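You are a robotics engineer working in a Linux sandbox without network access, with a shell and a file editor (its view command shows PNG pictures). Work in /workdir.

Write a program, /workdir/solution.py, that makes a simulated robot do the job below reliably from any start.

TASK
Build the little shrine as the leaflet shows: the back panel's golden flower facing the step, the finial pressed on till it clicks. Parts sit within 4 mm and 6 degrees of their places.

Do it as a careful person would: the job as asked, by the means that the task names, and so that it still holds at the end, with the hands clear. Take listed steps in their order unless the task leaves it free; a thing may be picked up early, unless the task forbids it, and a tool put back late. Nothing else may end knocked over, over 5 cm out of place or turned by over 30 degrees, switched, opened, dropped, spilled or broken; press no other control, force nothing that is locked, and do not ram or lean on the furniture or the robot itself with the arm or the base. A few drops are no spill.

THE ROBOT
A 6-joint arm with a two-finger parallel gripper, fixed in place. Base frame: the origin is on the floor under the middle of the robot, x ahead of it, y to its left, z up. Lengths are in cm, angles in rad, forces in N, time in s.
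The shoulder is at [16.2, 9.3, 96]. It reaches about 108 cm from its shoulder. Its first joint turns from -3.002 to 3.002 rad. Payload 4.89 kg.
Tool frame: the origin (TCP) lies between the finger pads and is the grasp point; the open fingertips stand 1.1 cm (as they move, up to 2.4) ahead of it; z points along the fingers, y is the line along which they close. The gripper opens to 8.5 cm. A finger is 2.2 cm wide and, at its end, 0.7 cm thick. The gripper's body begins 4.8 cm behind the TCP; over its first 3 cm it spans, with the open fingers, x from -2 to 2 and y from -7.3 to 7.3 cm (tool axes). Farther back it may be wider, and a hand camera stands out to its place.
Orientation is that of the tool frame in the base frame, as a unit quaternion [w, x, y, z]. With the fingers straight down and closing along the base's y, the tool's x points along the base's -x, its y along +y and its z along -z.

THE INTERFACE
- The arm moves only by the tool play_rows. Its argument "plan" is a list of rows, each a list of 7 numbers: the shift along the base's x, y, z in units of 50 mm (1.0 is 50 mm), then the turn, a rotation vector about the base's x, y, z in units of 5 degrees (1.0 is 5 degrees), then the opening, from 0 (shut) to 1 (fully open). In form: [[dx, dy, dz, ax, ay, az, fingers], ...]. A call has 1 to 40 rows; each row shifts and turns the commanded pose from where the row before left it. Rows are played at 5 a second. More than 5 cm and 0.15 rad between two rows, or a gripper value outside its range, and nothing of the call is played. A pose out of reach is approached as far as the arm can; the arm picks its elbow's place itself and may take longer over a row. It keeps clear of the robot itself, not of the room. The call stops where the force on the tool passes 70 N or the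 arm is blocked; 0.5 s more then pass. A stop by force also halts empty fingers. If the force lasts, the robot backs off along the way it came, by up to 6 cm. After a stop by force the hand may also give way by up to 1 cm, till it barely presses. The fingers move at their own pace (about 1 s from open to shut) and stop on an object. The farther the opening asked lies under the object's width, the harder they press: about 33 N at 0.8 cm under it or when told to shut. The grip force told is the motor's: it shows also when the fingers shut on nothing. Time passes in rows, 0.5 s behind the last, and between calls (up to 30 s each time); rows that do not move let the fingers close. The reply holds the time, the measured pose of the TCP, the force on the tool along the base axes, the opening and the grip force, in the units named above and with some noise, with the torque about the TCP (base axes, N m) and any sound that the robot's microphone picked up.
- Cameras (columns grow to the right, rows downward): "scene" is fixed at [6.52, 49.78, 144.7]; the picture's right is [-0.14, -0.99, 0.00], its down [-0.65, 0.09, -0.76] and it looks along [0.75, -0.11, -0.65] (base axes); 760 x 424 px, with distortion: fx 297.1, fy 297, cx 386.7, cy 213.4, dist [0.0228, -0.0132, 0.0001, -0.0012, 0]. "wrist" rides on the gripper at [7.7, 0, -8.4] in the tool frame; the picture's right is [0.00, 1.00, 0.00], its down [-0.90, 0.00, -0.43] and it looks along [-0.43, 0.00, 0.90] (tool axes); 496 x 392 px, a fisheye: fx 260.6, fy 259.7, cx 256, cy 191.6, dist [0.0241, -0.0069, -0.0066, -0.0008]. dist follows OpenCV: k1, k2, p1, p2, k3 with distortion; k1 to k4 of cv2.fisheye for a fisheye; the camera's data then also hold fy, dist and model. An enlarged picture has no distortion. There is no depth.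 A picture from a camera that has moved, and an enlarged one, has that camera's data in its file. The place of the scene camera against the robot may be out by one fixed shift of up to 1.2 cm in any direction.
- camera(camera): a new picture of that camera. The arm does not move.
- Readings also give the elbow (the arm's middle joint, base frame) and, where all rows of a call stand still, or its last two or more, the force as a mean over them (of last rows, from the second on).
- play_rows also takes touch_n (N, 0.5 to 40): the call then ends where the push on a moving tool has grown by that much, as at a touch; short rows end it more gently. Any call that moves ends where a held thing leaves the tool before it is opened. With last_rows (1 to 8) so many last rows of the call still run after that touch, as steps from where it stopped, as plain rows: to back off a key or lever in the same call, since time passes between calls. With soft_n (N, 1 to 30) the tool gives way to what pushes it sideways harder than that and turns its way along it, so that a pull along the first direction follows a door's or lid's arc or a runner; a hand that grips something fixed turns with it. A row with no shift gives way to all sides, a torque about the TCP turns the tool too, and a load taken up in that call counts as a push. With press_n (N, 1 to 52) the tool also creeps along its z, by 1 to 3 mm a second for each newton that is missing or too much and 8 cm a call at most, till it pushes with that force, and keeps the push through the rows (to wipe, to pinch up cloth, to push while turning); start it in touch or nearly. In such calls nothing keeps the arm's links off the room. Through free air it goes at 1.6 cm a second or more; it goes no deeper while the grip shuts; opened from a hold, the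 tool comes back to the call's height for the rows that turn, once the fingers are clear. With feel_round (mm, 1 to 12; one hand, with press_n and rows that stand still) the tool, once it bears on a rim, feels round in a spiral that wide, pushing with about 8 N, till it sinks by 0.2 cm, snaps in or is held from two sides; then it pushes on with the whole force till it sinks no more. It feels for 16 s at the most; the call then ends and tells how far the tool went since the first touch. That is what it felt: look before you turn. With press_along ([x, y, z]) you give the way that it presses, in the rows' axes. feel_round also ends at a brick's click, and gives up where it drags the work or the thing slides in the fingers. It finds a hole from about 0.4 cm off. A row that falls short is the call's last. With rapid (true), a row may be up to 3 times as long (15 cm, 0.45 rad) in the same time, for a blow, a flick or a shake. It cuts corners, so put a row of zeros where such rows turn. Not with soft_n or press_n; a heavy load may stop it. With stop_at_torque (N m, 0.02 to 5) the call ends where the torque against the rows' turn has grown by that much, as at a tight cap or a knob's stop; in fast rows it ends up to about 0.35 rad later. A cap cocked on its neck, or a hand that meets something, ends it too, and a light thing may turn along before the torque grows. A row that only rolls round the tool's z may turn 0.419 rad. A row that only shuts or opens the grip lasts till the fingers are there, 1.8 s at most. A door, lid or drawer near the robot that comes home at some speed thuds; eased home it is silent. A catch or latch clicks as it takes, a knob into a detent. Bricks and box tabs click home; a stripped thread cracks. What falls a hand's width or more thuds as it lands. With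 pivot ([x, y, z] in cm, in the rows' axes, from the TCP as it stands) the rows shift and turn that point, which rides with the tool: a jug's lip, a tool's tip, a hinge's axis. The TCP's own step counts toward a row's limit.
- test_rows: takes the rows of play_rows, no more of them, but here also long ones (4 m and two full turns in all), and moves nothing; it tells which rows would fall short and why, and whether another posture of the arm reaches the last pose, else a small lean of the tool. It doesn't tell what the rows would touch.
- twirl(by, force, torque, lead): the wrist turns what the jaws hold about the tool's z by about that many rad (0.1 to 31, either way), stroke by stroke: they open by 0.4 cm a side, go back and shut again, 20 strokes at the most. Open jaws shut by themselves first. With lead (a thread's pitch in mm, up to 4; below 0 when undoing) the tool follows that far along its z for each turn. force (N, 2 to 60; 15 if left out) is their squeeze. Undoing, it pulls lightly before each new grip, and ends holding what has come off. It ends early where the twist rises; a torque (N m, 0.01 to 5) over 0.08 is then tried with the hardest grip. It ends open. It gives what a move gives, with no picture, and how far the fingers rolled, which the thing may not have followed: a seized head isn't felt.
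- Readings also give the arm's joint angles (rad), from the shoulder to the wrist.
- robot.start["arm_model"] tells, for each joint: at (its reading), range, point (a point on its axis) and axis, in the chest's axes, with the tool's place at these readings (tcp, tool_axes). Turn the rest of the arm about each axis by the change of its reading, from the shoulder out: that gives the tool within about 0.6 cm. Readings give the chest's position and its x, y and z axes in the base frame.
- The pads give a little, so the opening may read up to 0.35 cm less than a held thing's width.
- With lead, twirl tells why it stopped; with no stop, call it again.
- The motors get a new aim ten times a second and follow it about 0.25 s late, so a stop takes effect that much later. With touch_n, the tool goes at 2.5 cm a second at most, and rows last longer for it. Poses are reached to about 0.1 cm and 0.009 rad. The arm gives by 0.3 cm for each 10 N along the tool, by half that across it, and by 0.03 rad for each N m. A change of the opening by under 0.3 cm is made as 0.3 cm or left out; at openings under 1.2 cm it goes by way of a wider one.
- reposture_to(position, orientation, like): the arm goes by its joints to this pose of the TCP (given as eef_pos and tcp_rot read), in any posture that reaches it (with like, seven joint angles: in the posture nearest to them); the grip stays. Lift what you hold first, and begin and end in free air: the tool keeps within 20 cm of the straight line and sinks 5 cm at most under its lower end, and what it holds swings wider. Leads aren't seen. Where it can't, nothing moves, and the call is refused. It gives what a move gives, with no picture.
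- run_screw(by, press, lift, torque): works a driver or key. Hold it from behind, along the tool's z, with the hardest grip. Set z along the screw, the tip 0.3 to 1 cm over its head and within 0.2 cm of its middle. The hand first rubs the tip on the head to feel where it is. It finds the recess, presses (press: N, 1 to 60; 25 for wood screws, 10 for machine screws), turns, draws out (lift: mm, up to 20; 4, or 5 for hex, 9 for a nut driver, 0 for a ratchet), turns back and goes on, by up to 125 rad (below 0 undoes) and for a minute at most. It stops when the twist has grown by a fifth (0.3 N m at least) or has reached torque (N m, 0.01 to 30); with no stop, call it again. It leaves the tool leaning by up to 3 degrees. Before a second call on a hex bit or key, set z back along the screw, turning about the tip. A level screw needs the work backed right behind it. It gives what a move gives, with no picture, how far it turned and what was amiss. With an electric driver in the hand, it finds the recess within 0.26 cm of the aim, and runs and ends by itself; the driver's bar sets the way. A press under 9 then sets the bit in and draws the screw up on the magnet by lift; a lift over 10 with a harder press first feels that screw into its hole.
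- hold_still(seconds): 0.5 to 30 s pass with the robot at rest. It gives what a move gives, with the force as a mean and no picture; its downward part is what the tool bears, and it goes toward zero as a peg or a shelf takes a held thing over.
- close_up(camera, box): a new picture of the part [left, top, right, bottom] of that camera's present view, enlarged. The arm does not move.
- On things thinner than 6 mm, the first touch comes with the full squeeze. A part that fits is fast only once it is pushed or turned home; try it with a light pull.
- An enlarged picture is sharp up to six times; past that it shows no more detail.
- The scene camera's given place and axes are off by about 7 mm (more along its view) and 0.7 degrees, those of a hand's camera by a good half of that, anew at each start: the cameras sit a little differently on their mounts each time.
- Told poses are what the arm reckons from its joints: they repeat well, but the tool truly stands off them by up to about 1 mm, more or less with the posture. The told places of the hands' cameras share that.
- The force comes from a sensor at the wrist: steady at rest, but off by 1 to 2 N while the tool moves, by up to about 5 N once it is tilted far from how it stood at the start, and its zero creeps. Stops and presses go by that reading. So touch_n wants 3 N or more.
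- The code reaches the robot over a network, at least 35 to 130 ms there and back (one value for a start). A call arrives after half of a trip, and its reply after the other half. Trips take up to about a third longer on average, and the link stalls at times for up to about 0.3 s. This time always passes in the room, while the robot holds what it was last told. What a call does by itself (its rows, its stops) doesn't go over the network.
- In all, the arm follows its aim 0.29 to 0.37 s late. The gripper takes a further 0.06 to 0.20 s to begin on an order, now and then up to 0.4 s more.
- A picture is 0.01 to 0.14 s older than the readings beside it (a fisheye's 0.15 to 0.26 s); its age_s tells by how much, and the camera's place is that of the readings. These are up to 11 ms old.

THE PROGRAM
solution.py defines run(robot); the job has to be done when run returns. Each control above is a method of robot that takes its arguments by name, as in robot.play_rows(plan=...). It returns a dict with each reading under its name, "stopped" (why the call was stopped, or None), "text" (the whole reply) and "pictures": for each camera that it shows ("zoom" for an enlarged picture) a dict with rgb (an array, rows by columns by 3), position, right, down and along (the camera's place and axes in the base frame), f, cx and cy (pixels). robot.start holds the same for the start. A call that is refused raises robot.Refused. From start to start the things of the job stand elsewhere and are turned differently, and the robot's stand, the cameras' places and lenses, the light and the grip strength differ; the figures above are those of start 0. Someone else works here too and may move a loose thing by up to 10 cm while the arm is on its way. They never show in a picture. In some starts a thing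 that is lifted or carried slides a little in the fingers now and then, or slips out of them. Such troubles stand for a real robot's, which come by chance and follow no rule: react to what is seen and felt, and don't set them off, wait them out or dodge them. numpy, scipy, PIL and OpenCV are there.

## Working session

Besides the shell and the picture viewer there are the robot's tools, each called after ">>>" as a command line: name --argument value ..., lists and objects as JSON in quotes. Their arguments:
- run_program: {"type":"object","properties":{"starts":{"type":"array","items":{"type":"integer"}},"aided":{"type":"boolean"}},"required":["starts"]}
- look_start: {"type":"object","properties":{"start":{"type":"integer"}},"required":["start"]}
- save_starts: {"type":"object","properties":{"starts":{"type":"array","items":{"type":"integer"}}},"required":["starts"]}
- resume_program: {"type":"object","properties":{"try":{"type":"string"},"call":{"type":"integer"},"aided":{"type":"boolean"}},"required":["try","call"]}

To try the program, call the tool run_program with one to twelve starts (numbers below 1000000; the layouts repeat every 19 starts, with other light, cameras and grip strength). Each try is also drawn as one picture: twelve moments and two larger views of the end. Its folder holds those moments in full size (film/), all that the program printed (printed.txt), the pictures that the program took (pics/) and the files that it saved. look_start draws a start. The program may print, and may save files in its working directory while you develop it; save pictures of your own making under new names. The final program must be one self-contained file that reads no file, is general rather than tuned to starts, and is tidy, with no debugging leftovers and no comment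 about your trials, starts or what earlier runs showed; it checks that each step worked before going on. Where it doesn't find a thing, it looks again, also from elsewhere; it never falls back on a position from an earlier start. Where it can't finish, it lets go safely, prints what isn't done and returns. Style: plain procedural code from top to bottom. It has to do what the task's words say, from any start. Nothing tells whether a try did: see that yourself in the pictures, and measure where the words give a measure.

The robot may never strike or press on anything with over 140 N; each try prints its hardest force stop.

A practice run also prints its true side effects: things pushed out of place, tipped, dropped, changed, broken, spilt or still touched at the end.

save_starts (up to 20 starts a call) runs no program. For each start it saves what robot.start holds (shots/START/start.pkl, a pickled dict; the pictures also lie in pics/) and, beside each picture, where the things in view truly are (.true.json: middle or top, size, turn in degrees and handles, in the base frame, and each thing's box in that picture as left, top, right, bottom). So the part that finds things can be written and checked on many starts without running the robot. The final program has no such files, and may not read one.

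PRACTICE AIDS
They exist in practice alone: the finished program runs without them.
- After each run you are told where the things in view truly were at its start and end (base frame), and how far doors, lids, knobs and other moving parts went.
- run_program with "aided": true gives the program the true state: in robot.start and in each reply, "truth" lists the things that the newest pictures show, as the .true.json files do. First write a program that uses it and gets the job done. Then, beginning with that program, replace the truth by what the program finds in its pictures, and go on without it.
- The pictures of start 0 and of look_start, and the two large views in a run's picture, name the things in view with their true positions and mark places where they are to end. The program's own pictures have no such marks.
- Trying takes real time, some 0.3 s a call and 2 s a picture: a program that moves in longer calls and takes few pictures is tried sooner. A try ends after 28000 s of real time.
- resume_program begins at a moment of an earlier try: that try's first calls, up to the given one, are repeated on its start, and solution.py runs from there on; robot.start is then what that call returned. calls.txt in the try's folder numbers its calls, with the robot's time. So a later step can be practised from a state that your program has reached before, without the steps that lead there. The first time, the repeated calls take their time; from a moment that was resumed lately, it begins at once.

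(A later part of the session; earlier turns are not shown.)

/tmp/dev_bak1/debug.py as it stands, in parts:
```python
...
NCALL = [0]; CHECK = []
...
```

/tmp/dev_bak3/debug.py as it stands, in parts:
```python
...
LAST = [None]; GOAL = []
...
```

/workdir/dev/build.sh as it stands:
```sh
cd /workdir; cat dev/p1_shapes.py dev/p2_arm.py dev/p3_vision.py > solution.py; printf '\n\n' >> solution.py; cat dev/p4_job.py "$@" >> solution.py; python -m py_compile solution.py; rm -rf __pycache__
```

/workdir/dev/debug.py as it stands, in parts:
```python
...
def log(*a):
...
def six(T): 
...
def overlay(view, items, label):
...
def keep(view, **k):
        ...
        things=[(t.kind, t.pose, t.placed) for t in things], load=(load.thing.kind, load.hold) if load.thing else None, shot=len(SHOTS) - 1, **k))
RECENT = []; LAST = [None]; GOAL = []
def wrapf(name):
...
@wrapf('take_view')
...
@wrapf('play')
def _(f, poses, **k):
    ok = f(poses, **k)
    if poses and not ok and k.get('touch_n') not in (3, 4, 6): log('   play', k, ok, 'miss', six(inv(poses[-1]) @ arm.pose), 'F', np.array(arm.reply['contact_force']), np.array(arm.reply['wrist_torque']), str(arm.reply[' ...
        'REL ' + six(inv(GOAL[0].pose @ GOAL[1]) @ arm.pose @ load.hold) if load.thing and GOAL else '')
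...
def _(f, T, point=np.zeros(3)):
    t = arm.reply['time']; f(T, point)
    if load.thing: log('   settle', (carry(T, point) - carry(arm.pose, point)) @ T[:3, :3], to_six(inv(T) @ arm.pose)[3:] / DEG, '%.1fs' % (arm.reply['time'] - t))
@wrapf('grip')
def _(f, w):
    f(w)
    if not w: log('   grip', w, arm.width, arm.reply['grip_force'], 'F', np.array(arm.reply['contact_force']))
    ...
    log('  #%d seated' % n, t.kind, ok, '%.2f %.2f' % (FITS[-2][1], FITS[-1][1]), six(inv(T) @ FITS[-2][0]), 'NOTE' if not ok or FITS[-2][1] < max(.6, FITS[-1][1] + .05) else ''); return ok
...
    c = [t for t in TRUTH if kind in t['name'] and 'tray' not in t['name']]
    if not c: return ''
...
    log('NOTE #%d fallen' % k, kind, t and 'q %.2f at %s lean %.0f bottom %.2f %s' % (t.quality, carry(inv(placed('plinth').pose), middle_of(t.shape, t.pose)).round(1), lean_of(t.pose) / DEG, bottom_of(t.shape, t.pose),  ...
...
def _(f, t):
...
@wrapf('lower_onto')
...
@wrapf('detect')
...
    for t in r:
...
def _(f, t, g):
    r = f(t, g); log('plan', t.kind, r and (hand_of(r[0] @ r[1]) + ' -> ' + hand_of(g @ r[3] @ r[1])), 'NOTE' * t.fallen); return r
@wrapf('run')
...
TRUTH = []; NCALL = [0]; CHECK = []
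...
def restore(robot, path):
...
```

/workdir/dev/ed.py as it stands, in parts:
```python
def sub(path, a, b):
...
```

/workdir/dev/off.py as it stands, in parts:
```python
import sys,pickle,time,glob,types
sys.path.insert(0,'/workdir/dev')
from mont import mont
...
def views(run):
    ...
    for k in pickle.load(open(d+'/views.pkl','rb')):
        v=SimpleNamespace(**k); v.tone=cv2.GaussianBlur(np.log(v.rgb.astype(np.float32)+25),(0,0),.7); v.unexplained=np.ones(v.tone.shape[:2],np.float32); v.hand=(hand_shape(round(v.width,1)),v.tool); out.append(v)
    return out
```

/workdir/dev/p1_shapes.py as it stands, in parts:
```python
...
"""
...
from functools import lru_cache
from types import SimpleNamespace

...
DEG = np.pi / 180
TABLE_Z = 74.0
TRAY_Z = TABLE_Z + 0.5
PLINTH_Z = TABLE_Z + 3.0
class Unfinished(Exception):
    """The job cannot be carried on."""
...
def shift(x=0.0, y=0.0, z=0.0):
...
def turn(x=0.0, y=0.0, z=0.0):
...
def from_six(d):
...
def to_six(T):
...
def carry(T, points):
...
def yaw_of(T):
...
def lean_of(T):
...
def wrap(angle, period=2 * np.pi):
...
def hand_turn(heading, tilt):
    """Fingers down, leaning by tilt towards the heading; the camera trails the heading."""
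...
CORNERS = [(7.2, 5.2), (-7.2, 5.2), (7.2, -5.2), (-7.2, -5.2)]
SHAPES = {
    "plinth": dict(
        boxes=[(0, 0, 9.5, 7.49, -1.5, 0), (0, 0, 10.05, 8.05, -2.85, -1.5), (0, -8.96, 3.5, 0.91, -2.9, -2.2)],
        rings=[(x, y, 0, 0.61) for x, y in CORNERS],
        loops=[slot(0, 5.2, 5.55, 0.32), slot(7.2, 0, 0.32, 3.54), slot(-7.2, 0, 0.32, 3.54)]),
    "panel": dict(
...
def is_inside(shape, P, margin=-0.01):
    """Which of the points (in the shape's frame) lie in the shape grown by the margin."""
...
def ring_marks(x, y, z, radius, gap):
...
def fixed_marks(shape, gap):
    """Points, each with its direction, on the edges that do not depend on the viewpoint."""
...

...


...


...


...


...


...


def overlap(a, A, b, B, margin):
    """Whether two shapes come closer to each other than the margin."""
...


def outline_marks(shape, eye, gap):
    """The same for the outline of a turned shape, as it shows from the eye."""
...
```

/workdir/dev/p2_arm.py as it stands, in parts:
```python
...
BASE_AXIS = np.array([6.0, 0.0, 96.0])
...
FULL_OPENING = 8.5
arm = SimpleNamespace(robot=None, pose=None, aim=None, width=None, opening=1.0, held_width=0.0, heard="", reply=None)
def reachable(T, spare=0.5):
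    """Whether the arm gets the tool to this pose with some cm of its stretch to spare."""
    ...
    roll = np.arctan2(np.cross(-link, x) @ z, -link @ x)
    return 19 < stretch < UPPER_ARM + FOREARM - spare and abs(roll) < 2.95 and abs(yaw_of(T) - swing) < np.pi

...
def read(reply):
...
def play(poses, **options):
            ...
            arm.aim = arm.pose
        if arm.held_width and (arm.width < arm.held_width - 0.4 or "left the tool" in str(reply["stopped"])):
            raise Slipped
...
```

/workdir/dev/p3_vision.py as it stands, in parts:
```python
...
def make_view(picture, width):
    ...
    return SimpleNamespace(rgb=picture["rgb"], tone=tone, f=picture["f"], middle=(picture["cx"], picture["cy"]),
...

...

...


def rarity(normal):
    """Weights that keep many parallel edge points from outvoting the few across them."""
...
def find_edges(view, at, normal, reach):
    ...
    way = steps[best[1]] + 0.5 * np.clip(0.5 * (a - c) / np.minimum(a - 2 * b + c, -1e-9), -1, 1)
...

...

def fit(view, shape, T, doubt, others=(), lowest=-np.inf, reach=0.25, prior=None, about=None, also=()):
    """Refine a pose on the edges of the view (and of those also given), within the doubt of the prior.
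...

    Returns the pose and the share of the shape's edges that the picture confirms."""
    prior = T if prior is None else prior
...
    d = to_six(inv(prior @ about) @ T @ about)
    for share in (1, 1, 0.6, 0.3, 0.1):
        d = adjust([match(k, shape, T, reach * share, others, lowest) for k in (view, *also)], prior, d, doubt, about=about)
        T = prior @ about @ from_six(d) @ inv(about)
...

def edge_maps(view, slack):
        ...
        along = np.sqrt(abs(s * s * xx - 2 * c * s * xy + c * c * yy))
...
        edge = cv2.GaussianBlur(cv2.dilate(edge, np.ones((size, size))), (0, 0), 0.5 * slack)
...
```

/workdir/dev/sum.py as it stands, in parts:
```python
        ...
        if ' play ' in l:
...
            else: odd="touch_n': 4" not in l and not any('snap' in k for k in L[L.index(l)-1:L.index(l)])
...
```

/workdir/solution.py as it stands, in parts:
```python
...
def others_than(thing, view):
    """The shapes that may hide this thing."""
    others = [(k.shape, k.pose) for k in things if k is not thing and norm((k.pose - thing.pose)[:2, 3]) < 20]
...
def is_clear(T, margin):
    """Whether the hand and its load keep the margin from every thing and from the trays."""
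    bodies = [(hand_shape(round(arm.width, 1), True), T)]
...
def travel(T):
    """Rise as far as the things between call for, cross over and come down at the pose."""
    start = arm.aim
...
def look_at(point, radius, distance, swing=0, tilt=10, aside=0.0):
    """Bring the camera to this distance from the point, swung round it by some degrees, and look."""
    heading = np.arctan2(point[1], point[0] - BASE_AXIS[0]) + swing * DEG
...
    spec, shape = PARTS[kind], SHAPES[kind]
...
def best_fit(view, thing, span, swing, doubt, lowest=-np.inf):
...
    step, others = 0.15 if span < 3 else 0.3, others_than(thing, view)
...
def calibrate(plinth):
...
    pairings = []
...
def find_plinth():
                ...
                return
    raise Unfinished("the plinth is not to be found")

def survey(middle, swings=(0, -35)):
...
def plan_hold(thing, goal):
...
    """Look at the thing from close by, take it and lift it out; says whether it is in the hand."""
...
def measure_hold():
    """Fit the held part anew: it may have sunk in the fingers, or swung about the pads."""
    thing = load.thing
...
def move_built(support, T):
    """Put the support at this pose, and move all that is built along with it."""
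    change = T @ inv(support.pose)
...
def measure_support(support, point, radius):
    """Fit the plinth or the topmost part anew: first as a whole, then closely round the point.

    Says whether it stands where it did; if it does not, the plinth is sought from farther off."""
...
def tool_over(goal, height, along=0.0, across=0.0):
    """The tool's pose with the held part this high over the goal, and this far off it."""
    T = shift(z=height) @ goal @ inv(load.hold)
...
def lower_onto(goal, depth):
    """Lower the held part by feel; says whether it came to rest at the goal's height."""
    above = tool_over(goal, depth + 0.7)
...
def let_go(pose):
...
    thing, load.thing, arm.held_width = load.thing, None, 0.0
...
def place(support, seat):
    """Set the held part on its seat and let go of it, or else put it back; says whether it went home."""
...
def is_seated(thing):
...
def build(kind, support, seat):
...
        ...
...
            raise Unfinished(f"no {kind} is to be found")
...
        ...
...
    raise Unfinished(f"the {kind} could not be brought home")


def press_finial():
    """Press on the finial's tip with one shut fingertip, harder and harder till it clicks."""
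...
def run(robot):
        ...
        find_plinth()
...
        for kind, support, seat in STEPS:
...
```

```bash
cd /workdir && cp -r dev /tmp/dev_bak3 && python - <<'E'
import sys; sys.path.insert(0,'dev')
from ed import sub
# ---- shapes
sub('p1_shapes.py','from functools import lru_cache\n','from contextlib import suppress\nfrom functools import lru_cache\n')
sub('p1_shapes.py','def outline_marks(','''def skin(shape):
    """Points on all of the shape's edges and bulges."""
    if "skin" not in shape:
        rings = [ring_marks(0, 0, z, r, 0.5) for z, r in shape.get("lathe", ())]
        shape["skin"] = np.vstack([fixed_marks(shape, 0.5), *rings])[:, :3]
    return shape["skin"]


def middle_of(shape, T):
    return carry(T, (skin(shape).min(0) + skin(shape).max(0)) / 2)


def size_of(shape):
    return norm(np.ptp(skin(shape), axis=0)) / 2


def bottom_of(shape, T):
    return carry(T, skin(shape))[:, 2].min()


def resting(shape, R, point):
    """The pose of the shape, turned so, with its middle over the point and its bottom at that height."""
    return shift(*point - np.r_[middle_of(shape, R)[:2], bottom_of(shape, R)]) @ R


def level_frame(shape, T):
    """The frame with level axes at the shape's middle, as the shape sees it."""
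    return inv(T) @ shift(*middle_of(shape, T))


def overlap(a, A, b, B, margin):
    """Whether two shapes come closer to each other than the margin."""
    return norm((A - B)[:3, 3]) < 34 and (is_inside(a, carry(inv(A) @ B, skin(b)), margin).any()
                                          or is_inside(b, carry(inv(B) @ A, skin(a)), margin).any())


def outline_marks(''')
# ---- arm
sub('p2_arm.py',"and abs(roll) < 2.95","and abs(roll) < 2.95 and abs(yaw_of(T) - swing) < np.pi")
sub('p2_arm.py',"if arm.width < arm.held_width - 0.4:","if arm.held_width and (arm.width < arm.held_width - 0.4 or \"left the tool\" in str(reply[\"stopped\"])):")
# ---- vision
V='p3_vision.py'
sub(V,"told=told, tool=tool, hand=(hand_shape(round(width, 1)), tool))","told=told, tool=tool, hand=(hand_shape(round(width, 1)), tool),\n                           unexplained=np.ones(tone.shape[:2], np.float32))")
sub(V,"def rarity(",'''def discount(view, shapes):
    """Mark the edges that these shapes account for, so that nothing else is fitted to them."""
    for shape, T in shapes:
        for u, v in seen_marks(view, shape, T, 0.125, [k for k in shapes if k[1] is not T])[1]:
            cv2.circle(view.unexplained, (round(u), round(v)), 2, 0, -1)


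def rarity(''')
sub(V,"    return way, np.clip((b - 0.02) / 0.06, 0, 1) * (merit[best] > 0)","    u, v = at.round().astype(int).T\n    return way, np.clip((b - 0.02) / 0.06, 0, 1) * (merit[best] > 0) * view.unexplained[v, u]")
sub(V,"edge = np.clip((across - 1.5 * along - 0.01) / 0.06, 0, 1)","edge = np.clip((across - 1.5 * along - 0.01) / 0.06, 0, 1) * view.unexplained")
sub(V,"prior=None, about=np.eye(4)):\n    \"\"\"Refine a pose on the picture's edges, within the doubt of the prior. The doubt is given\n    per axis of a frame that rides with the shape (about).\n","prior=None, about=None, also=()):\n    \"\"\"Refine a pose on the edges of the view (and of those also given), within the doubt of the prior.\n    The doubt is given per axis of a frame that rides with the shape (about; else a level one).\n")
sub(V,"    d = to_six(inv(prior @ about)","    about = level_frame(shape, prior) if about is None else about\n    d = to_six(inv(prior @ about)")
sub(V,"adjust([match(view, shape, T, reach * share, others, lowest)], prior","adjust([match(k, shape, T, reach * share, others, lowest) for k in (view, *also)], prior")
sub(V,"return T, match(view, shape, T, 0, others, lowest).quality","return T, np.mean([match(k, shape, T, 0, others, lowest).quality for k in (view, *also)])")
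E
cat > dev/p4_job.py <<'E'
# ---------------------------------------------------------------- the things on the table
# turns: how many ways round a part looks alike (0: any); grip: height and width of the place to
# hold it by; holds: (heading, tilt) of the hand on it, best first; depth: how far it goes in or on;
# sight: how much round its seat is looked at closely; aside: where it hangs meanwhile, so that the
# camera sees past it (along and across the heading); rest: the height of its foot in the tray;
# racked: how much of it the rack hides; lies: the (lean, spin) that it may have after a fall;
# pinches: (height, axis, width) of the places to take it by then.

def part(count, turns, grip=None, holds=(), depth=0.0, sight=0.0, aside=(0, 0), colour=None,
         rest=TRAY_Z, racked=-1.0, lies=(), pinches=()):
    return SimpleNamespace(**locals())


ALONG = [(heading, tilt) for tilt in (15, 25, 5, 35, -5) for heading in (0, 180)]
FROM_FRONT = [(-90, -tilt) for tilt in (45, 50, 55)]
PARTS = {
    "plinth": part(1, 1, rest=PLINTH_Z, racked=-4),
    "roof": part(1, 2, (3.15, 5.6), FROM_FRONT, 1.8, 12, (18, 0),
                 lies=[(0, 0), (12, 0), (12, 90)], pinches=[(2.6, 0, 5.6), (2.6, 1, 5.6)]),
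    "panel": part(1, 1, (8.3, 0.6), ALONG, 1.4, 3, (0, -1.5), "red", racked=1.25,
                  lies=[(lean, spin) for lean in (0, 90, 108) for spin in (90, -90)], pinches=[(8.3, 1, 0.6)]),
    "pillar": part(4, 0, (10.2, 2.2), [(0, tilt) for tilt in (20, 30, 40, 5)], 1.2, 4, rest=TRAY_Z + 0.2, racked=1.25,
                   lies=[(0, 0), (75, 0), (90, 0), (105, 0)], pinches=[(10.2, 1, 2.2), (6, 1, 1.65), (1.6, 1, 2.2)]),
    "rail": part(2, 2, (3.4, 0.6), ALONG, 1.4, 3, (0, -1.5), "green", racked=1.25,
                 lies=[(0, 90), (70, 90), (90, 90), (110, 90)], pinches=[(3.4, 1, 0.6), (3.4, 0, 7), (2.45, 2, 4.8)]),
    "tier": part(1, 4, (1.8, 4.6), FROM_FRONT, 0.9, 4.5, (6, 0),
                 lies=[(0, 0), (20, 0), (90, 0), (150, 0)], pinches=[(0.7, 1, 4.6)]),
    "dome": part(1, 0, (1.8, 4.1), FROM_FRONT, 1.0, 3.5, (5.5, 0),
                 lies=[(0, 0), (25, 0), (100, 0), (120, 0), (140, 0)], pinches=[(0.8, 1, 4.1)]),
    "finial": part(1, 0, (2.0, 1.9), FROM_FRONT, 0.8, 2.5, (3.5, 0),
                   lies=[(0, 0), (30, 0), (90, 0), (115, 0)], pinches=[(1.6, 1, 1.9)]),
}
STEPS = [("panel", "plinth", shift(0, 5.2, -1.4)),
         *[("rail", "plinth", shift(x, 0, -1.4) @ turn(z=90 * DEG)) for x in (7.2, -7.2)],
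         *[("pillar", "plinth", shift(x, y, -1.2)) for x, y in CORNERS],
         ("roof", "plinth", shift(z=9.5)), ("tier", "roof", shift(z=3.3)),
         ("dome", "tier", shift(z=1.9)), ("finial", "dome", shift(z=2.6))]
AROUND = np.array([(x, y, 0) for y in (0, -16, 14) for x in (-25, 25, 0)] + [(-45, -4, 0), (45, -4, 0)])
STANDING = [1, 1, 0.02, 0.002, 0.002, 0.1]
ANY_WAY = [1, 1, 1, 0.25, 0.25, 0.25]
SEEN, LIKELY, SURE = 0.42, 0.5, 0.68
HOVER = 1.8

things = []
load = SimpleNamespace(thing=None, hold=None, first_hold=None, origin=None)


class Thing:
    def __init__(self, kind, pose, quality=1.0, fallen=False):
        self.kind, self.spec, self.shape = kind, PARTS[kind], SHAPES[kind]
        self.pose, self.quality, self.fallen, self.placed = pose, quality, fallen, False


def placed(kind):
    return next(k for k in things if k.placed and k.kind == kind)


def is_missing(kind, quality=0.0):
    return sum(k.kind == kind and (k.placed or k.quality > quality) for k in things) < PARTS[kind].count


def others_than(thing, view):
    """The shapes that may hide this thing."""
    others = [(k.shape, k.pose) for k in things if k is not thing and norm((k.pose - thing.pose)[:2, 3]) < 20]
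    return others + [(load.thing.shape, view.tool @ load.hold)] if load.thing else others


def is_clear(T, margin):
    """Whether the hand and its load keep the margin from every thing and from the trays."""
    bodies = [(hand_shape(round(arm.width, 1), True), T)]
    if load.thing:
        bodies.append((load.thing.shape, T @ load.hold))
    return all(bottom_of(a, A) > TABLE_Z + 2.3 * margin
               and not any(overlap(a, A, k.shape, k.pose, margin) for k in things) for a, A in bodies)


def travel(T):
    """Rise as far as the things between call for, cross over and come down at the pose."""
    start = arm.aim
    for height in np.arange(min(start[2, 3], T[2, 3]), 116, 2):
        stops = [within_reach(shift(z=max(0, height - A[2, 3])) @ A) for A in (start, T)] + [T]
        poses = [within_reach(A) for A in path(*stops, stride=2.0)[:-3]] + [T] * 3
        if all(is_clear(A, min(1.5, 0.4 * min(norm((A - end)[:3, 3]) for end in (start, T)) - 0.3)) for A in poses):
            break
    poses = [within_reach(A) for A in path(*stops, stride=3.0 if load.thing else 4.0)[:-3]] + [T] * 3
    return play([B for A, C in zip([start] + poses, poses) for B in between(A, C, 4.9)])


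# ---------------------------------------------------------------- finding things

def look_at(point, radius, distance, swing=0, tilt=10, aside=0.0):
    """Bring the camera to this distance from the point, swung round it by some degrees, and look."""
    heading = np.arctan2(point[1], point[0] - BASE_AXIS[0]) + swing * DEG
    R = hand_turn(heading, tilt * DEG)
    sight = hand_turn(heading, (tilt + 16) * DEG)[:3, 2]
    T = shift(*point - distance * sight - carry(R, camera.place[:3, 3])) @ R @ shift(y=aside)
    poses = [within_reach(shift(z=rise) @ T) for rise in range(0, 21, 2)]
    travel(next((k for k in poses if is_clear(k, 2.0)), poses[-1]))
    return take_view(point, radius)


def detect(view, kind, middle, half):
    """New things of this kind that stand in the square round the middle; doubtful ones get a close-up."""
    spec, shape = PARTS[kind], SHAPES[kind]
    cell, step = (12, 0.5 if kind == "plinth" else 0.4) if spec.turns else (3, 0.25)
    yaws = np.arange(0, 360 / spec.turns, 6) * DEG if spec.turns else [0]
    poses = [shift(middle[0] + x, middle[1] + y, spec.rest) @ turn(z=a) for x, y, _ in grid(half, cell) for a in yaws]
    if spec.colour:
        view = only_near(view, spec.colour, 0.45 * pixels_per_cm(view, poses[len(poses) // 2]))
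    doubt = STANDING if things else [1, 1, 0.7, 0.01, 0.01, 0.1]
    guesses = scan(view, shape, poses, grid(cell / 2, step), step, lowest=spec.racked)[:6 + 3 * spec.count]
    fits = [fit(view, shape, T, doubt, lowest=spec.racked, reach=step + 0.1) for T in guesses]
    tried, found = [], []
    for T, quality in sorted(fits, key=lambda k: -k[1]):
        if quality < LIKELY - 0.05 or len(tried) > spec.count:
            break
        if any(norm((T - k.pose)[:2, 3]) < 3 or overlap(shape, T, k.shape, k.pose, 0) for k in things + tried):
            continue
        tried.append(Thing(kind, T))
        if quality < SURE:
            close = take_view(middle_of(shape, T), size_of(shape) + 1)
            T, quality = fit(close, shape, T, doubt, others_than(tried[-1], close), spec.racked)
        if quality > LIKELY:
            found.append(Thing(kind, T, quality))
    return found


def best_fit(view, thing, span, swing, doubt, lowest=-np.inf):
    """Search the view for a thing, up to span cm and swing degrees off its last known pose."""
    step, others = 0.15 if span < 3 else 0.3, others_than(thing, view)
    yaws = np.arange(-swing, swing + 1, 3) * DEG if thing.spec.turns else [0]
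    cell = np.clip(span * 2, step, 1.2 if len(yaws) == 1 else 8)
    level = level_frame(thing.shape, thing.pose)
    poses = [shift(*k) @ thing.pose @ level @ turn(z=a) @ inv(level) for k in grid(span, cell) for a in yaws]
    guesses = [thing.pose] + scan(view, thing.shape, poses, grid(cell / 2, step), step, others, lowest)[:3 * (span > 0)]
    return max((fit(view, thing.shape, T, doubt, others, lowest, 0.2) for T in guesses), key=lambda k: k[1])


def calibrate(plinth):
    """Work out the camera's error and the plinth's pose from several sides; says whether they agree."""
    pairings = []
    for swing, tilt, aside in ((-140, -36, 0), (-50, 12, -9), (-50, 12, 9), (40, 17, -9), (40, 17, 9)):
        view = look_at(plinth.pose[:3, 3], 14, 27, swing, tilt, aside)
        fits = [best_fit(view, Thing("plinth", plinth.pose @ turn(z=a)), 2.4, 3, [1, 1, 0.7, 0.01, 0.01, 0.1])
                for a in (0, np.pi)]
        plinth.pose, quality = max(fits, key=lambda k: k[1])
        if quality < LIKELY:
            return False
        pairings.append(match(view, plinth.shape, plinth.pose, 0))
    level = shift(*plinth.pose[:2, 3], PLINTH_Z) @ turn(z=yaw_of(plinth.pose))
    d = adjust(pairings, level, np.zeros(12), [2, 2, 1e-4, 1e-5, 1e-5, 0.1, 1, 1, 1, 0.02, 0.02, 0.02], 14)
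    plinth.pose, camera.error = level @ from_six(d[:6]), from_six(d[6:])
    return all(match(k.view, plinth.shape, plinth.pose, 0).quality > 0.8 * k.quality for k in pairings)


def find_plinth():
    for spot in [(75, 0), (60, 35), (60, -35), (50, 0)] * 2:
        camera.error = np.eye(4)
        for plinth in detect(look_at(np.array([*spot, PLINTH_Z]), 36, 52), "plinth", spot, 24):
            if calibrate(plinth):
                plinth.placed = True
                things.append(plinth)
                return
    raise Unfinished("the plinth is not to be found")


def survey(middle, swings=(0, -35)):
    """Take stock anew of the parts that stand round this point; while any are missing, from a second side too."""
    middle = middle[:2]
    things[:] = [k for k in things if k.placed or k.fallen or norm(k.pose[:2, 3] - middle) > 18]
    for swing in swings:
        wanted = [kind for kind in PARTS if is_missing(kind, 1 if swing == swings[0] else 0.6)]
        if wanted:
            view = look_at(np.array([*middle, TRAY_Z + 3]), 22, 44, swing)
        for kind in wanted:
            things.extend(detect(view, kind, middle, 15))
            alike = sorted((k for k in things if k.kind == kind), key=lambda k: -k.quality - k.placed)
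            things[:] = [k for k in things if k not in alike[PARTS[kind].count:]]
        near = [k.pose[:2, 3] for k in things if not k.placed and norm(k.pose[:2, 3] - middle) < 18]
        middle = np.mean([middle, *near], axis=0)


def landing_points(middle, goal, step):
    """Where a part may have come down round the middle: on the table, on what is built, or at its goal."""
    points = grid(14, step) + [*middle[:2], 0]
    heights = np.arange(TABLE_Z + 0.25, 95, 0.25)
    columns = points[:, None] + np.outer(heights, [0, 0, 1])
    solid = np.any([is_inside(k.shape, carry(inv(k.pose), columns), 0.01) for k in things if k.placed], axis=0)
    tops = points + np.outer((solid * heights).max(1), [0, 0, 1])
    return np.vstack([columns[:, 0], tops[solid.any(1)], grid(2, step) + goal[:3, 3] + [0, 0, 0.5]])


def find_fallen(kind, middle, goal):
    """Look from two sides for a part that lies or leans somewhere round the middle."""
    spec, shape, step = PARTS[kind], SHAPES[kind], 0.3
    known = [(k.shape, k.pose) for k in things]
    views = [look_at(np.array([*middle[:2], PLINTH_Z]), 18, 38, swing, 12) for swing in (-55, 55)]
    for view in views:
        discount(view, known)
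    points = landing_points(middle, goal, step)
    origin = np.array([*middle[:2], PLINTH_Z])
    stride = np.clip(35 / size_of(shape), 5, 20)
    slanted = [(lean, spin) for lean in (25, 45, 62, 125) for spin in ((0, 90, -90) if spec.turns else (0,))]
    fits = []
    for lies in (spec.lies, slanted):
        poses = [resting(shape, turn(z=a * DEG) @ turn(y=lean * DEG) @ turn(z=spin * DEG), origin) for lean, spin in lies
                 for a in (np.arange(0, 360, stride) if lean or spec.turns else [0])]
        for view, other in (views, views[::-1]):
            for T in scan(view, shape, poses, points - origin, step)[:10]:
                T = fit(view, shape, T, ANY_WAY, known, reach=0.4)[0]
                ray = middle_of(shape, T) - view.told[:3, 3]
                depths = np.outer(np.arange(-3, 3, 0.15), ray / norm(ray))
                for T in scan(other, shape, [T], depths, step, known) or [T]:
                    fits.append(fit(view, shape, T, ANY_WAY, known, reach=0.35, also=[other]))
        fits = [(T, quality) for T, quality in fits if bottom_of(shape, T) > TABLE_Z - 0.4
                and not any(overlap(shape, T, k.shape, k.pose, -0.25) for k in things if k.kind != "plinth")]
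        T, quality = max(fits, key=lambda k: k[1], default=(None, 0))
        if quality > 0.6:
            break
    if quality < SEEN:
        return
    close = take_view(middle_of(shape, T), size_of(shape) + 1)
    T = fit(close, shape, T, [0.3, 0.3, 0.3, 0.1, 0.1, 0.1], known, also=views[:1])[0]
    gap = min((z - bottom_of(shape, T) for z in (TABLE_Z, TRAY_Z, PLINTH_Z)), key=abs)
    things.append(Thing(kind, shift(z=gap * (abs(gap) < 0.3)) @ T, quality, fallen=True))


def search(kind, goal, point, dropped):
    """Look for a missing part round the point, then all round the plinth: in the trays, or fallen."""
    spots = [point, *carry(placed("plinth").pose, AROUND)]
    for spot in [] if dropped else spots[:3]:
        if is_missing(kind):
            survey(spot)
    for spot in spots:
        if is_missing(kind):
            find_fallen(kind, spot, goal)
    for spot in spots:
        if is_missing(kind):
            survey(spot, (35, 0))


# ---------------------------------------------------------------- choosing a hold

def can_hold(thing, T, width, ways):
    """Whether the hand gets to this pose on the thing, from so many cm back, without leaning to the leaflet."""
    hand = hand_shape(round(width + 1.0, 1), True)
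    heights, is_finger = carry(T, skin(hand))[:, 2], skin(hand)[:, 2] > tip_length(width + 1.0) - 3.2
    return (T[:3, 2] @ placed("plinth").pose[:3, 1] > -0.35 and abs(T[2, 1]) < 0.45
            and heights.min() > TABLE_Z - 0.1 and heights[~is_finger].min() > TABLE_Z + 1.5
            and reachable(T) and reachable(shift(z=2.5) @ T)
            and not any(overlap(hand, T @ shift(z=-way), k.shape, k.pose, 0.15)
                        for way in ways for k in things if k is not thing))


def clear_of_floor(thing, pose, grasp, width):
    """The grasp, raised as far as the fingertips need to clear what the thing lies on; None if they then miss it."""
    corners = np.array([(x, y * (width / 2 + 0.7), tip_length(width)) for x in (-1.1, 1.1) for y in (-1, 1)])
    tips, floor = carry(pose @ grasp, corners), bottom_of(thing.shape, pose)
    if (abs(carry(inv(placed("plinth").pose), tips)[:, :2]) < [9.7, 7.7]).all(1).any():
        floor = max(floor, PLINTH_Z)
    rise = max(0, floor + 0.17 - tips[:, 2].min())
    return inv(pose) @ shift(z=rise) @ pose @ grasp if rise < 1.7 else None


def alike_poses(thing):
    """The thing's pose in all the ways round that look alike."""
    count = thing.spec.turns or 12
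    upright = np.arctan2(thing.pose[2, 1], thing.pose[2, 0]) if not thing.spec.turns else 0
    return [thing.pose @ turn(z=upright + k * 2 * np.pi / count) for k in range(count)]


def plan_hold(thing, goal):
    """A hold that works both where the thing is and at its goal: the thing's pose, as turned
    for that hold, the tool in the thing's frame, the width, and the goal's turn."""
    spec, standing = thing.spec, lean_of(thing.pose) < 20 * DEG
    height, width = spec.grip
    starts = alike_poses(thing)
    if spec.turns:
        ends = [turn(z=k * 2 * np.pi / spec.turns) for k in range(spec.turns)]
    else:
        ends = [turn(z=a * DEG) for a in (0, 15, -15, 30, -30, 45, 60, 90)]
        if standing:
            starts = [thing.pose @ turn(z=yaw_of(goal @ k) - yaw_of(thing.pose)) for k in ends]
    for offset in (0, 0.25 * width, 0.4 * width) if spec.turns and width > 1 else (0,):
        for heading, tilt in spec.holds:
            def faces_well(T):
                return abs(wrap(yaw_of(T) + 135 * DEG * (tilt < -10))) < 80 * DEG

            usual = shift(0, -offset, height) @ hand_turn(heading * DEG, tilt * DEG) @ shift(z=1.1 - tip_length(width))
            for start in starts:
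                grasp = clear_of_floor(thing, start, usual, width)
                if grasp is None or (standing and not faces_well(start @ grasp)):
                    continue
                if can_hold(thing, start @ grasp, width, (0, 3, 6)):
                    for end in ends:
                        if faces_well(goal @ end @ grasp) and can_hold(thing, goal @ end @ grasp, width, (0, 3)):
                            return start, grasp, width, end
    return None


def plan_rescue(thing):
    """The same for a thing that has to be set down first, on the table in front of the plinth: upright
    if that can be done in one move, else lying with its top to the front. Gives that pose last."""
    spec, plinth = thing.spec, placed("plinth").pose
    holds = []
    for tilt in (0, 10, -10, 20, -20, 30, -30, 40, -40, 48, -48, 55, -55, 62, -62):
        for start in alike_poses(thing):
            for (height, axis, width), sign in [(k, sign) for k in spec.pinches for sign in (1, -1)]:
                x, y, z = sign * start[:3, axis]
                T = (shift(*carry(start, np.array([0, 0, height]))) @ turn(z=np.arctan2(-x, y)) @ turn(x=np.arcsin(z))
                     @ hand_turn(0, tilt * DEG) @ shift(z=1.1 - tip_length(width)))
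                grasp = clear_of_floor(thing, start, inv(start) @ T, width) if abs(z) < 0.45 else None
                if grasp is not None and can_hold(thing, start @ grasp, width, (0, 3, 6)):
                    holds.append((start, grasp, width))
    spot = carry(plinth, np.array([0, -17.0, TABLE_Z - PLINTH_Z]))
    upright = [0] * (thing.kind != "pillar") + [25] * (thing.kind in ("tier", "dome"))
    lying = 90 if spec.racked > 0 else lean_of(thing.pose) / DEG
    for lean, yaw in [(lean, yaw) for lean in upright for yaw in (0, 180, 90, -90, 45, -45, 135, -135)] + [
            (lying, yaw) for yaw in (-90, -120, -60, 0, 180)]:
        for start, grasp, width in holds:
            spin = np.round(np.arctan2(start[2, 1], -start[2, 0]) / (90 * DEG)) * 90 * DEG * bool(lean)
            target = resting(thing.shape, turn(z=yaw_of(plinth) + yaw * DEG) @ turn(y=lean * DEG) @ turn(z=spin), spot)
            if abs((target @ grasp)[2, 1]) < 0.05 and can_hold(thing, target @ grasp, width, (0, 3)):
                return start, grasp, width, target
    return None


# ---------------------------------------------------------------- picking and placing

def open_to(width):
    arm.opening = min(1.0, width / FULL_OPENING)


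def pick(thing, grasp, width):
    """Look at the thing from close by, take it and lift it out; says whether it is in the hand."""
    open_to(width + 1.6)
    for _ in range(3):
        travel(within_reach(thing.pose @ grasp @ shift(z=-7)))
        view = take_view(middle_of(thing.shape, thing.pose), size_of(thing.shape) + 1)
        before = thing.pose
        doubt = [1, 1, 0.04, 0.02, 0.02, 0.15] if thing.fallen else STANDING
        thing.pose, quality = best_fit(view, thing, 1.2, 6, doubt, -1 if thing.fallen else thing.spec.racked)
        if quality < SEEN:
            return False
        if norm((thing.pose - before)[:3, 3]) < 0.5:
            break
    T = thing.pose @ grasp
    arm.aim = arm.pose
    arrived = go(T @ shift(z=-4), touch_n=12) and go(T, stride=0.5, touch_n=8)
    if arrived:
        settle(T)
        hold = inv(arm.pose) @ thing.pose
        grip(0)
    if not arrived or abs(arm.width - width + 0.1) > 0.35:
        grip(width + 1.6)
        go(arm.aim @ shift(z=-7))
        return False
    things.remove(thing)
    pitch = to_six(hold @ grasp)[4]
    load.hold = load.first_hold = shift(hold[0, 3], inv(grasp)[1, 3] * (abs(inv(grasp)[1, 3]) > 1), hold[2, 3]) @ turn(y=pitch) @ inv(turn(*to_six(grasp)[3:]))
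    load.thing, load.origin, arm.held_width = thing, arm.pose @ load.hold, arm.width
    go(shift(z=3.5) @ arm.aim, stride=0.5)
    return True


def measure_hold():
    """Fit the held part anew: it may have sunk in the fingers, or swung about the pads."""
    thing = load.thing
    view = take_view(middle_of(thing.shape, arm.pose @ load.hold), size_of(thing.shape) + 0.5)
    others = [(k.shape, k.pose) for k in things]
    prior = view.tool @ load.first_hold
    pads = shift(*carry(view.tool, np.array([0, 0, tip_length(arm.width) - 1.1]))) @ turn(z=yaw_of(view.tool))
    about = inv(prior) @ pads
    edge_on = arm.width < 1
    doubt = [0.04 if edge_on else 0.2, 0.1, 0.5, 0.005, 0.08, 0.005]
    poses = [pads @ turn(y=a * DEG) @ inv(about) for a in np.arange(-24, 25, 1.5)]
    slides = np.array([(x, 0, z) for x in ([0] if edge_on else np.arange(-0.4, 0.5, 0.1))
                       for z in np.arange(-2, 0.8, 0.1)]) @ pads[:3, :3].T
    guesses = [view.tool @ load.hold] + scan(view, thing.shape, poses, slides, 0.1, others)[:4]
    fits = [fit(view, thing.shape, T, doubt, others, reach=0.15, prior=prior, about=about) for T in guesses]
    T, quality = max(fits, key=lambda k: k[1] + 0.05 * (k is fits[0]))
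    load.hold = inv(view.tool) @ T
    return quality


def move_built(support, T):
    """Put the support at this pose, and move all that is built along with it."""
    change = T @ inv(support.pose)
    for k in things:
        if k.placed:
            k.pose = change @ k.pose


def measure_support(support, point, radius):
    """Fit the plinth or the topmost part anew: first as a whole, then closely round the point.

    Says whether it stands where it did; if it does not, the plinth is sought from farther off."""
    whole = 0.75 * size_of(support.shape)
    view = take_view(point, max(radius, whole))
    T, quality = best_fit(view, support, 0.6, 0, [1, 1, 1e-4, 1e-5, 1e-5, 0.05])
    if quality < SEEN:
        plinth = placed("plinth")
        T, quality = best_fit(look_at(plinth.pose[:3, 3], 24, 42), plinth, 12, 30, STANDING)
        if quality > LIKELY:
            move_built(plinth, T)
        return False
    move_built(support, T)
    if radius < whole:
        view = take_view(point, radius)
        move_built(support, best_fit(view, support, 0, 0, [0.1, 0.1, 1e-4, 1e-5, 1e-5, 0.001])[0])
    return True


def tool_over(goal, height, along=0.0, across=0.0):
    """The tool's pose with the held part this high over the goal, and this far off it."""
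    T = shift(z=height) @ goal @ inv(load.hold)
    return shift(*carry(turn(z=yaw_of(T)), np.array([along, across, 0]))) @ T


def lower_onto(goal, depth):
    """Lower the held part by feel; says whether it came to rest at the goal's height."""
    above = tool_over(goal, depth + 0.7)
    arm.aim = arm.pose
    if go(above, stride=0.4, touch_n=6):
        settle(above, load.hold[:3, 3])
        go(shift(z=-depth - 1.4) @ arm.aim, stride=0.1, touch_n=6 if depth else 3)
    return -0.5 < (arm.pose @ load.hold - goal)[2, 3] < 0.3


def let_go(pose):
    """Open the fingers on the held part, which is at this pose, and draw back."""
    thing, load.thing, arm.held_width = load.thing, None, 0.0
    thing.pose = pose
    things.append(thing)
    grip(arm.width + 1.1)
    go(arm.aim @ shift(z=-6), stride=1.0)


def put_down(pose):
    """Set the held part down at this pose, on the table or in its rack."""
    depth = 0 if load.thing.fallen else max(load.thing.spec.racked, 0)
    for across in (0, 0.08, -0.08, 0) if depth else (0,):
        travel(tool_over(pose, depth + HOVER))
        measure_hold()
        if lower_onto(tool_over(pose, 0, 0, across) @ load.hold, depth):
            break
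    let_go(pose)


def place(support, seat):
    """Set the held part on its seat and let go of it, or else put it back; says whether it went home."""
    spec = load.thing.spec
    for along, across in ((0, 0), (0, 0), (0.09, 0), (-0.09, 0), (0, 0.08), (0, -0.08)):
        goal = support.pose @ seat
        travel(within_reach(tool_over(goal, spec.depth + HOVER, *spec.aside)))
        measure_hold()
        point = goal[:3, 3] + [0, 0, 0 if spec.aside[0] else spec.depth]
        if spec.aside[1]:
            point -= (load.thing.shape["boxes"][0][2] + 0.5) * turn(z=yaw_of(arm.pose))[:3, 0]
        if not measure_support(support, point, spec.sight):
            continue
        goal = support.pose @ seat
        travel(tool_over(goal, spec.depth + HOVER))
        if spec.aside[0]:
            measure_hold()
        if lower_onto(tool_over(goal, 0, along, across) @ load.hold, spec.depth):
            let_go(goal)
            return True
        go(shift(z=(tool_over(goal, spec.depth + HOVER) - arm.aim)[2, 3]) @ arm.aim, stride=0.5)
    put_down(load.origin)
    return False


def is_seated(thing):
    """Look whether the part sits where it should, and neither high nor aslant."""
    view = take_view(middle_of(thing.shape, thing.pose), size_of(thing.shape) + 1.5)
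    others = others_than(thing, view)
    seated = fit(view, thing.shape, thing.pose, [0.1, 0.1, 0.1, 0.01, 0.01, 0.02], others, reach=0.15)[1]
    poses = [thing.pose @ turn(y=a * DEG) for a in range(-12, 13, 3)]
    for guess in scan(view, thing.shape, poses, np.outer(np.arange(0.5, 2.2, 0.1), [0, 0, 1]), 0.1, others)[:1]:
        T, raised = fit(view, thing.shape, guess, [0.1, 0.1, 0.1, 0.03, 0.03, 0.03], others, reach=0.15)
        if raised > seated + 0.1 and (T - thing.pose)[2, 3] > 0.4:
            return False
    return seated > SEEN


def build(kind, support, seat):
    """Bring a part of this kind to its seat on the support; one that goes astray is sought and taken anew."""
    point, dropped = carry(placed("plinth").pose, AROUND[2]), False
    for _ in range(10):
        goal = support.pose @ seat
        search(kind, goal, point, dropped)
        loose = sorted((k for k in things if k.kind == kind and not k.placed),
                       key=lambda k: (not k.fallen, (inv(placed("plinth").pose) @ k.pose)[0, 3]))
        if not loose:
            raise Unfinished(f"no {kind} is to be found")
        plans = ((k, planner, planner(k, goal)) for k in loose
                 for planner in (plan_hold, lambda k, _: plan_rescue(k))[:1 + k.fallen])
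        thing, planner, plan = next((k for k in plans if k[2]), (loose[0], None, None))
        try:
            if plan:
                thing.pose, grasp, width, end = plan
                if pick(thing, grasp, width):
                    if planner is not plan_hold:
                        put_down(end)
                    elif place(support, seat @ end):
                        thing.fallen = not is_seated(thing)
                        if not thing.fallen:
                            thing.placed = True
                            return
            else:
                thing.fallen = True
            things.remove(thing)
        except Slipped:
            thing.pose, thing.fallen = arm.pose @ load.hold, True
            load.thing, arm.held_width = None, 0.0
        point, dropped = middle_of(thing.shape, thing.pose), thing.fallen
    raise Unfinished(f"the {kind} could not be brought home")


E
python - <<'E'
s=open('/tmp/dev_bak3/p4_job.py').read(); t=s[s.index('def press_finial'):]
t=t.replace('''        if load.thing:
            put_back()
''','''        if load.thing:
            with suppress(Slipped, robot.Refused):
                put_down(load.origin)
''').replace('''        for side in (-26, 27):
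            survey(carry(placed("plinth").pose, np.array([side, 0, 0])))''','''        for tray in AROUND[:2]:
            survey(carry(placed("plinth").pose, tray))''')
open('/workdir/dev/p4_job.py','a').write(t)
import sys; sys.path.insert(0,'/workdir/dev')
from ed import sub
D='debug.py'
sub(D,"@wrapf('put_back')\ndef _(f): log('NOTE put_back'); return f()","""@wrapf('put_down')
def _(f, p): log('NOTE put_down', six(p)); return f(p)
def true_pose(kind, T):
    c = [t for t in TRUTH if kind in t['name'] and 'tray' not in t['name']]
    if not c: return ''
    m = middle_of(SHAPES[kind], T); t = min(c, key=lambda t: norm(m - t['centre']))
    return 'true-est %s tilt %s' % (t['centre'] - m, t.get('tilt'))
@wrapf('find_fallen')
def _(f, kind, middle, goal):
    n = len(things); t0 = time.process_time(); RECENT.clear(); f(kind, middle, goal); t = things[-1] if len(things) > n else None
    for v in RECENT[:2]: k = overlay(v, [(t.shape, t.pose, ())] if t else [], 'fallen'); keep(v, what='fallen', kind=kind, at=middle, goal=goal, found=t and t.pose, truth=[x for x in TRUTH if kind in x['name']])
    log('NOTE #%d fallen' % k, kind, t and 'q %.2f at %s lean %.0f bottom %.2f %s' % (t.quality, carry(inv(placed('plinth').pose), middle_of(t.shape, t.pose)).round(1), lean_of(t.pose) / DEG, bottom_of(t.shape, t.pose), true_pose(kind, t.pose)), '%.0fs' % (time.process_time() - t0))
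def hand_of(T): return 'yaw %.0f tilt %.0f' % (yaw_of(T) / DEG, 180 - lean_of(T) / DEG) + ('u' if T[2, 0] > 0 else 'd')
@wrapf('plan_rescue')
def _(f, t):
    r = f(t); log('NOTE rescue', r and 'w %.1f %s -> %s lean %.0f' % (r[2], hand_of(r[0] @ r[1]), hand_of(r[3] @ r[1]), lean_of(r[3]) / DEG)); return r""")
sub(D,"def _(f, *a): LAST[0] = f(*a); return LAST[0]","def _(f, *a): LAST[0] = f(*a); RECENT[:] = RECENT[-3:] + [LAST[0]]; return LAST[0]")
sub(D,"LAST = [None];","RECENT = []; LAST = [None];")
sub(D,"def _(f, v, kind, middle, half, known):\n    r = f(v, kind, middle, half, known)","def _(f, v, kind, middle, half):\n    r = f(v, kind, middle, half); LAST[0] = v")
sub(D,"r and ('yaw %.0f lean %.0f off %.1f end %.0f' % (yaw_of(r[0] @ r[1]) / DEG, 180 - lean_of(r[1]) / DEG, r[1][1, 3], yaw_of(r[2]) / DEG))); return r","r and (hand_of(r[0] @ r[1]) + ' -> ' + hand_of(g @ r[3] @ r[1])), 'NOTE' * t.fallen); return r")
sub(D,"""if "touch_n': 6" in l""" if False else "if poses and not ok:","if poses and not ok and k.get('touch_n') not in (3, 4, 6):")
sub('off.py',"v.hand=(hand","v.unexplained=np.ones(v.tone.shape[:2],np.float32); v.hand=(hand")
sub('sum.py',"""if "touch_n': 6" in l: odd=False""","""if False: pass""")
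E
cat > dev/exp.py <<'E'


def run(robot):
    c = restore(robot, '017_start3/check5.pkl'); NCALL[0] = 75; read(robot.start); arm.aim = arm.pose
    try:
        p = middle_of(load.thing.shape, arm.pose @ load.hold); load.thing, arm.held_width = None, 0.0
        kind, support, seat = STEPS[2]
        search(kind, placed(support).pose @ seat, p, True)
        build(kind, placed(support), seat)
    except Exception: log(traceback.format_exc()[-1500:]); print('EXC')
    log('end', time.process_time()); pickle.dump(VIEWS, open('views.pkl', 'wb'))
E
sh dev/build.sh dev/debug.py dev/exp.py
```

```text
(no output)
```

>>> resume_program --try "017_start3" --call 75 --aided true

```text
start 3: the program ran to its end; ended at 397 s after 131 calls; force stops 0; side effects: none; picture: runs/018_start3/film.png
truly, at the start (base frame, cm): shrine plinth middle [85.4, 3.9, 75.5], turned -41.0 degrees; shrine pillar middle [59.6, 24.8, 80.9], turned -41.0 degrees; shrine pillar middle [63.0, 21.9, 80.9], turned -41.0 degrees; shrine pillar middle [66.3, 18.9, 80.9], turned -41.0 degrees; shrine pillar middle [69.7, 15.9, 80.9], turned -41.0 degrees; green side rail middle [56.0, 16.7, 76.9], turned 49.0 degrees; green side rail middle [62.0, 11.4, 76.9], turned 49.0 degrees; painted back panel middle [69.9, 26.4, 79.4], turned -41.0 degrees; shrine roof middle [107.5, -10.4, 76.6], turned -43.0 degrees; square tower tier middle [94.1, -15.7, 75.9], turned -43.0 degrees; ribbed tower dome middle [99.0, -20.2, 76.2], turned -43.0 degrees; small tower finial middle [103.4, -24.3, 76.3], turned -43.0 degrees; shrine pillar tray middle [63.6, 19.2, 74.9], turned -41.0 degrees
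truly, at the end (base frame, cm): shrine plinth middle [85.4, 3.9, 75.5], turned -41.0 degrees; shrine pillar middle [59.6, 24.8, 80.9], turned -41.0 degrees; shrine pillar middle [63.0, 21.9, 80.9], turned -41.0 degrees; shrine pillar middle [66.3, 18.9, 80.9], turned -41.0 degrees; shrine pillar middle [69.7, 15.9, 80.9], turned -41.0 degrees; green side rail middle [91.4, -0.2, 78.0], turned 49.0 degrees; green side rail middle [80.6, 9.3, 78.0], turned 49.0 degrees; painted back panel middle [89.4, 8.5, 80.5], turned -41.0 degrees; shrine roof middle [107.5, -10.4, 76.6], turned -43.0 degrees; square tower tier middle [94.1, -15.7, 75.9], turned -43.0 degrees; ribbed tower dome middle [99.0, -20.2, 76.2], turned -43.0 degrees; small tower finial middle [103.4, -24.3, 76.3], turned -43.0 degrees; shrine pillar tray middle [63.7, 19.2, 74.9], turned -41.0 degrees; little shrine leaflet middle [105.8, 22.1, 87.3], turned -42.0 degrees; shrine roof tray middle [104.3, -13.9, 74.6], turned -43.0 degrees
```

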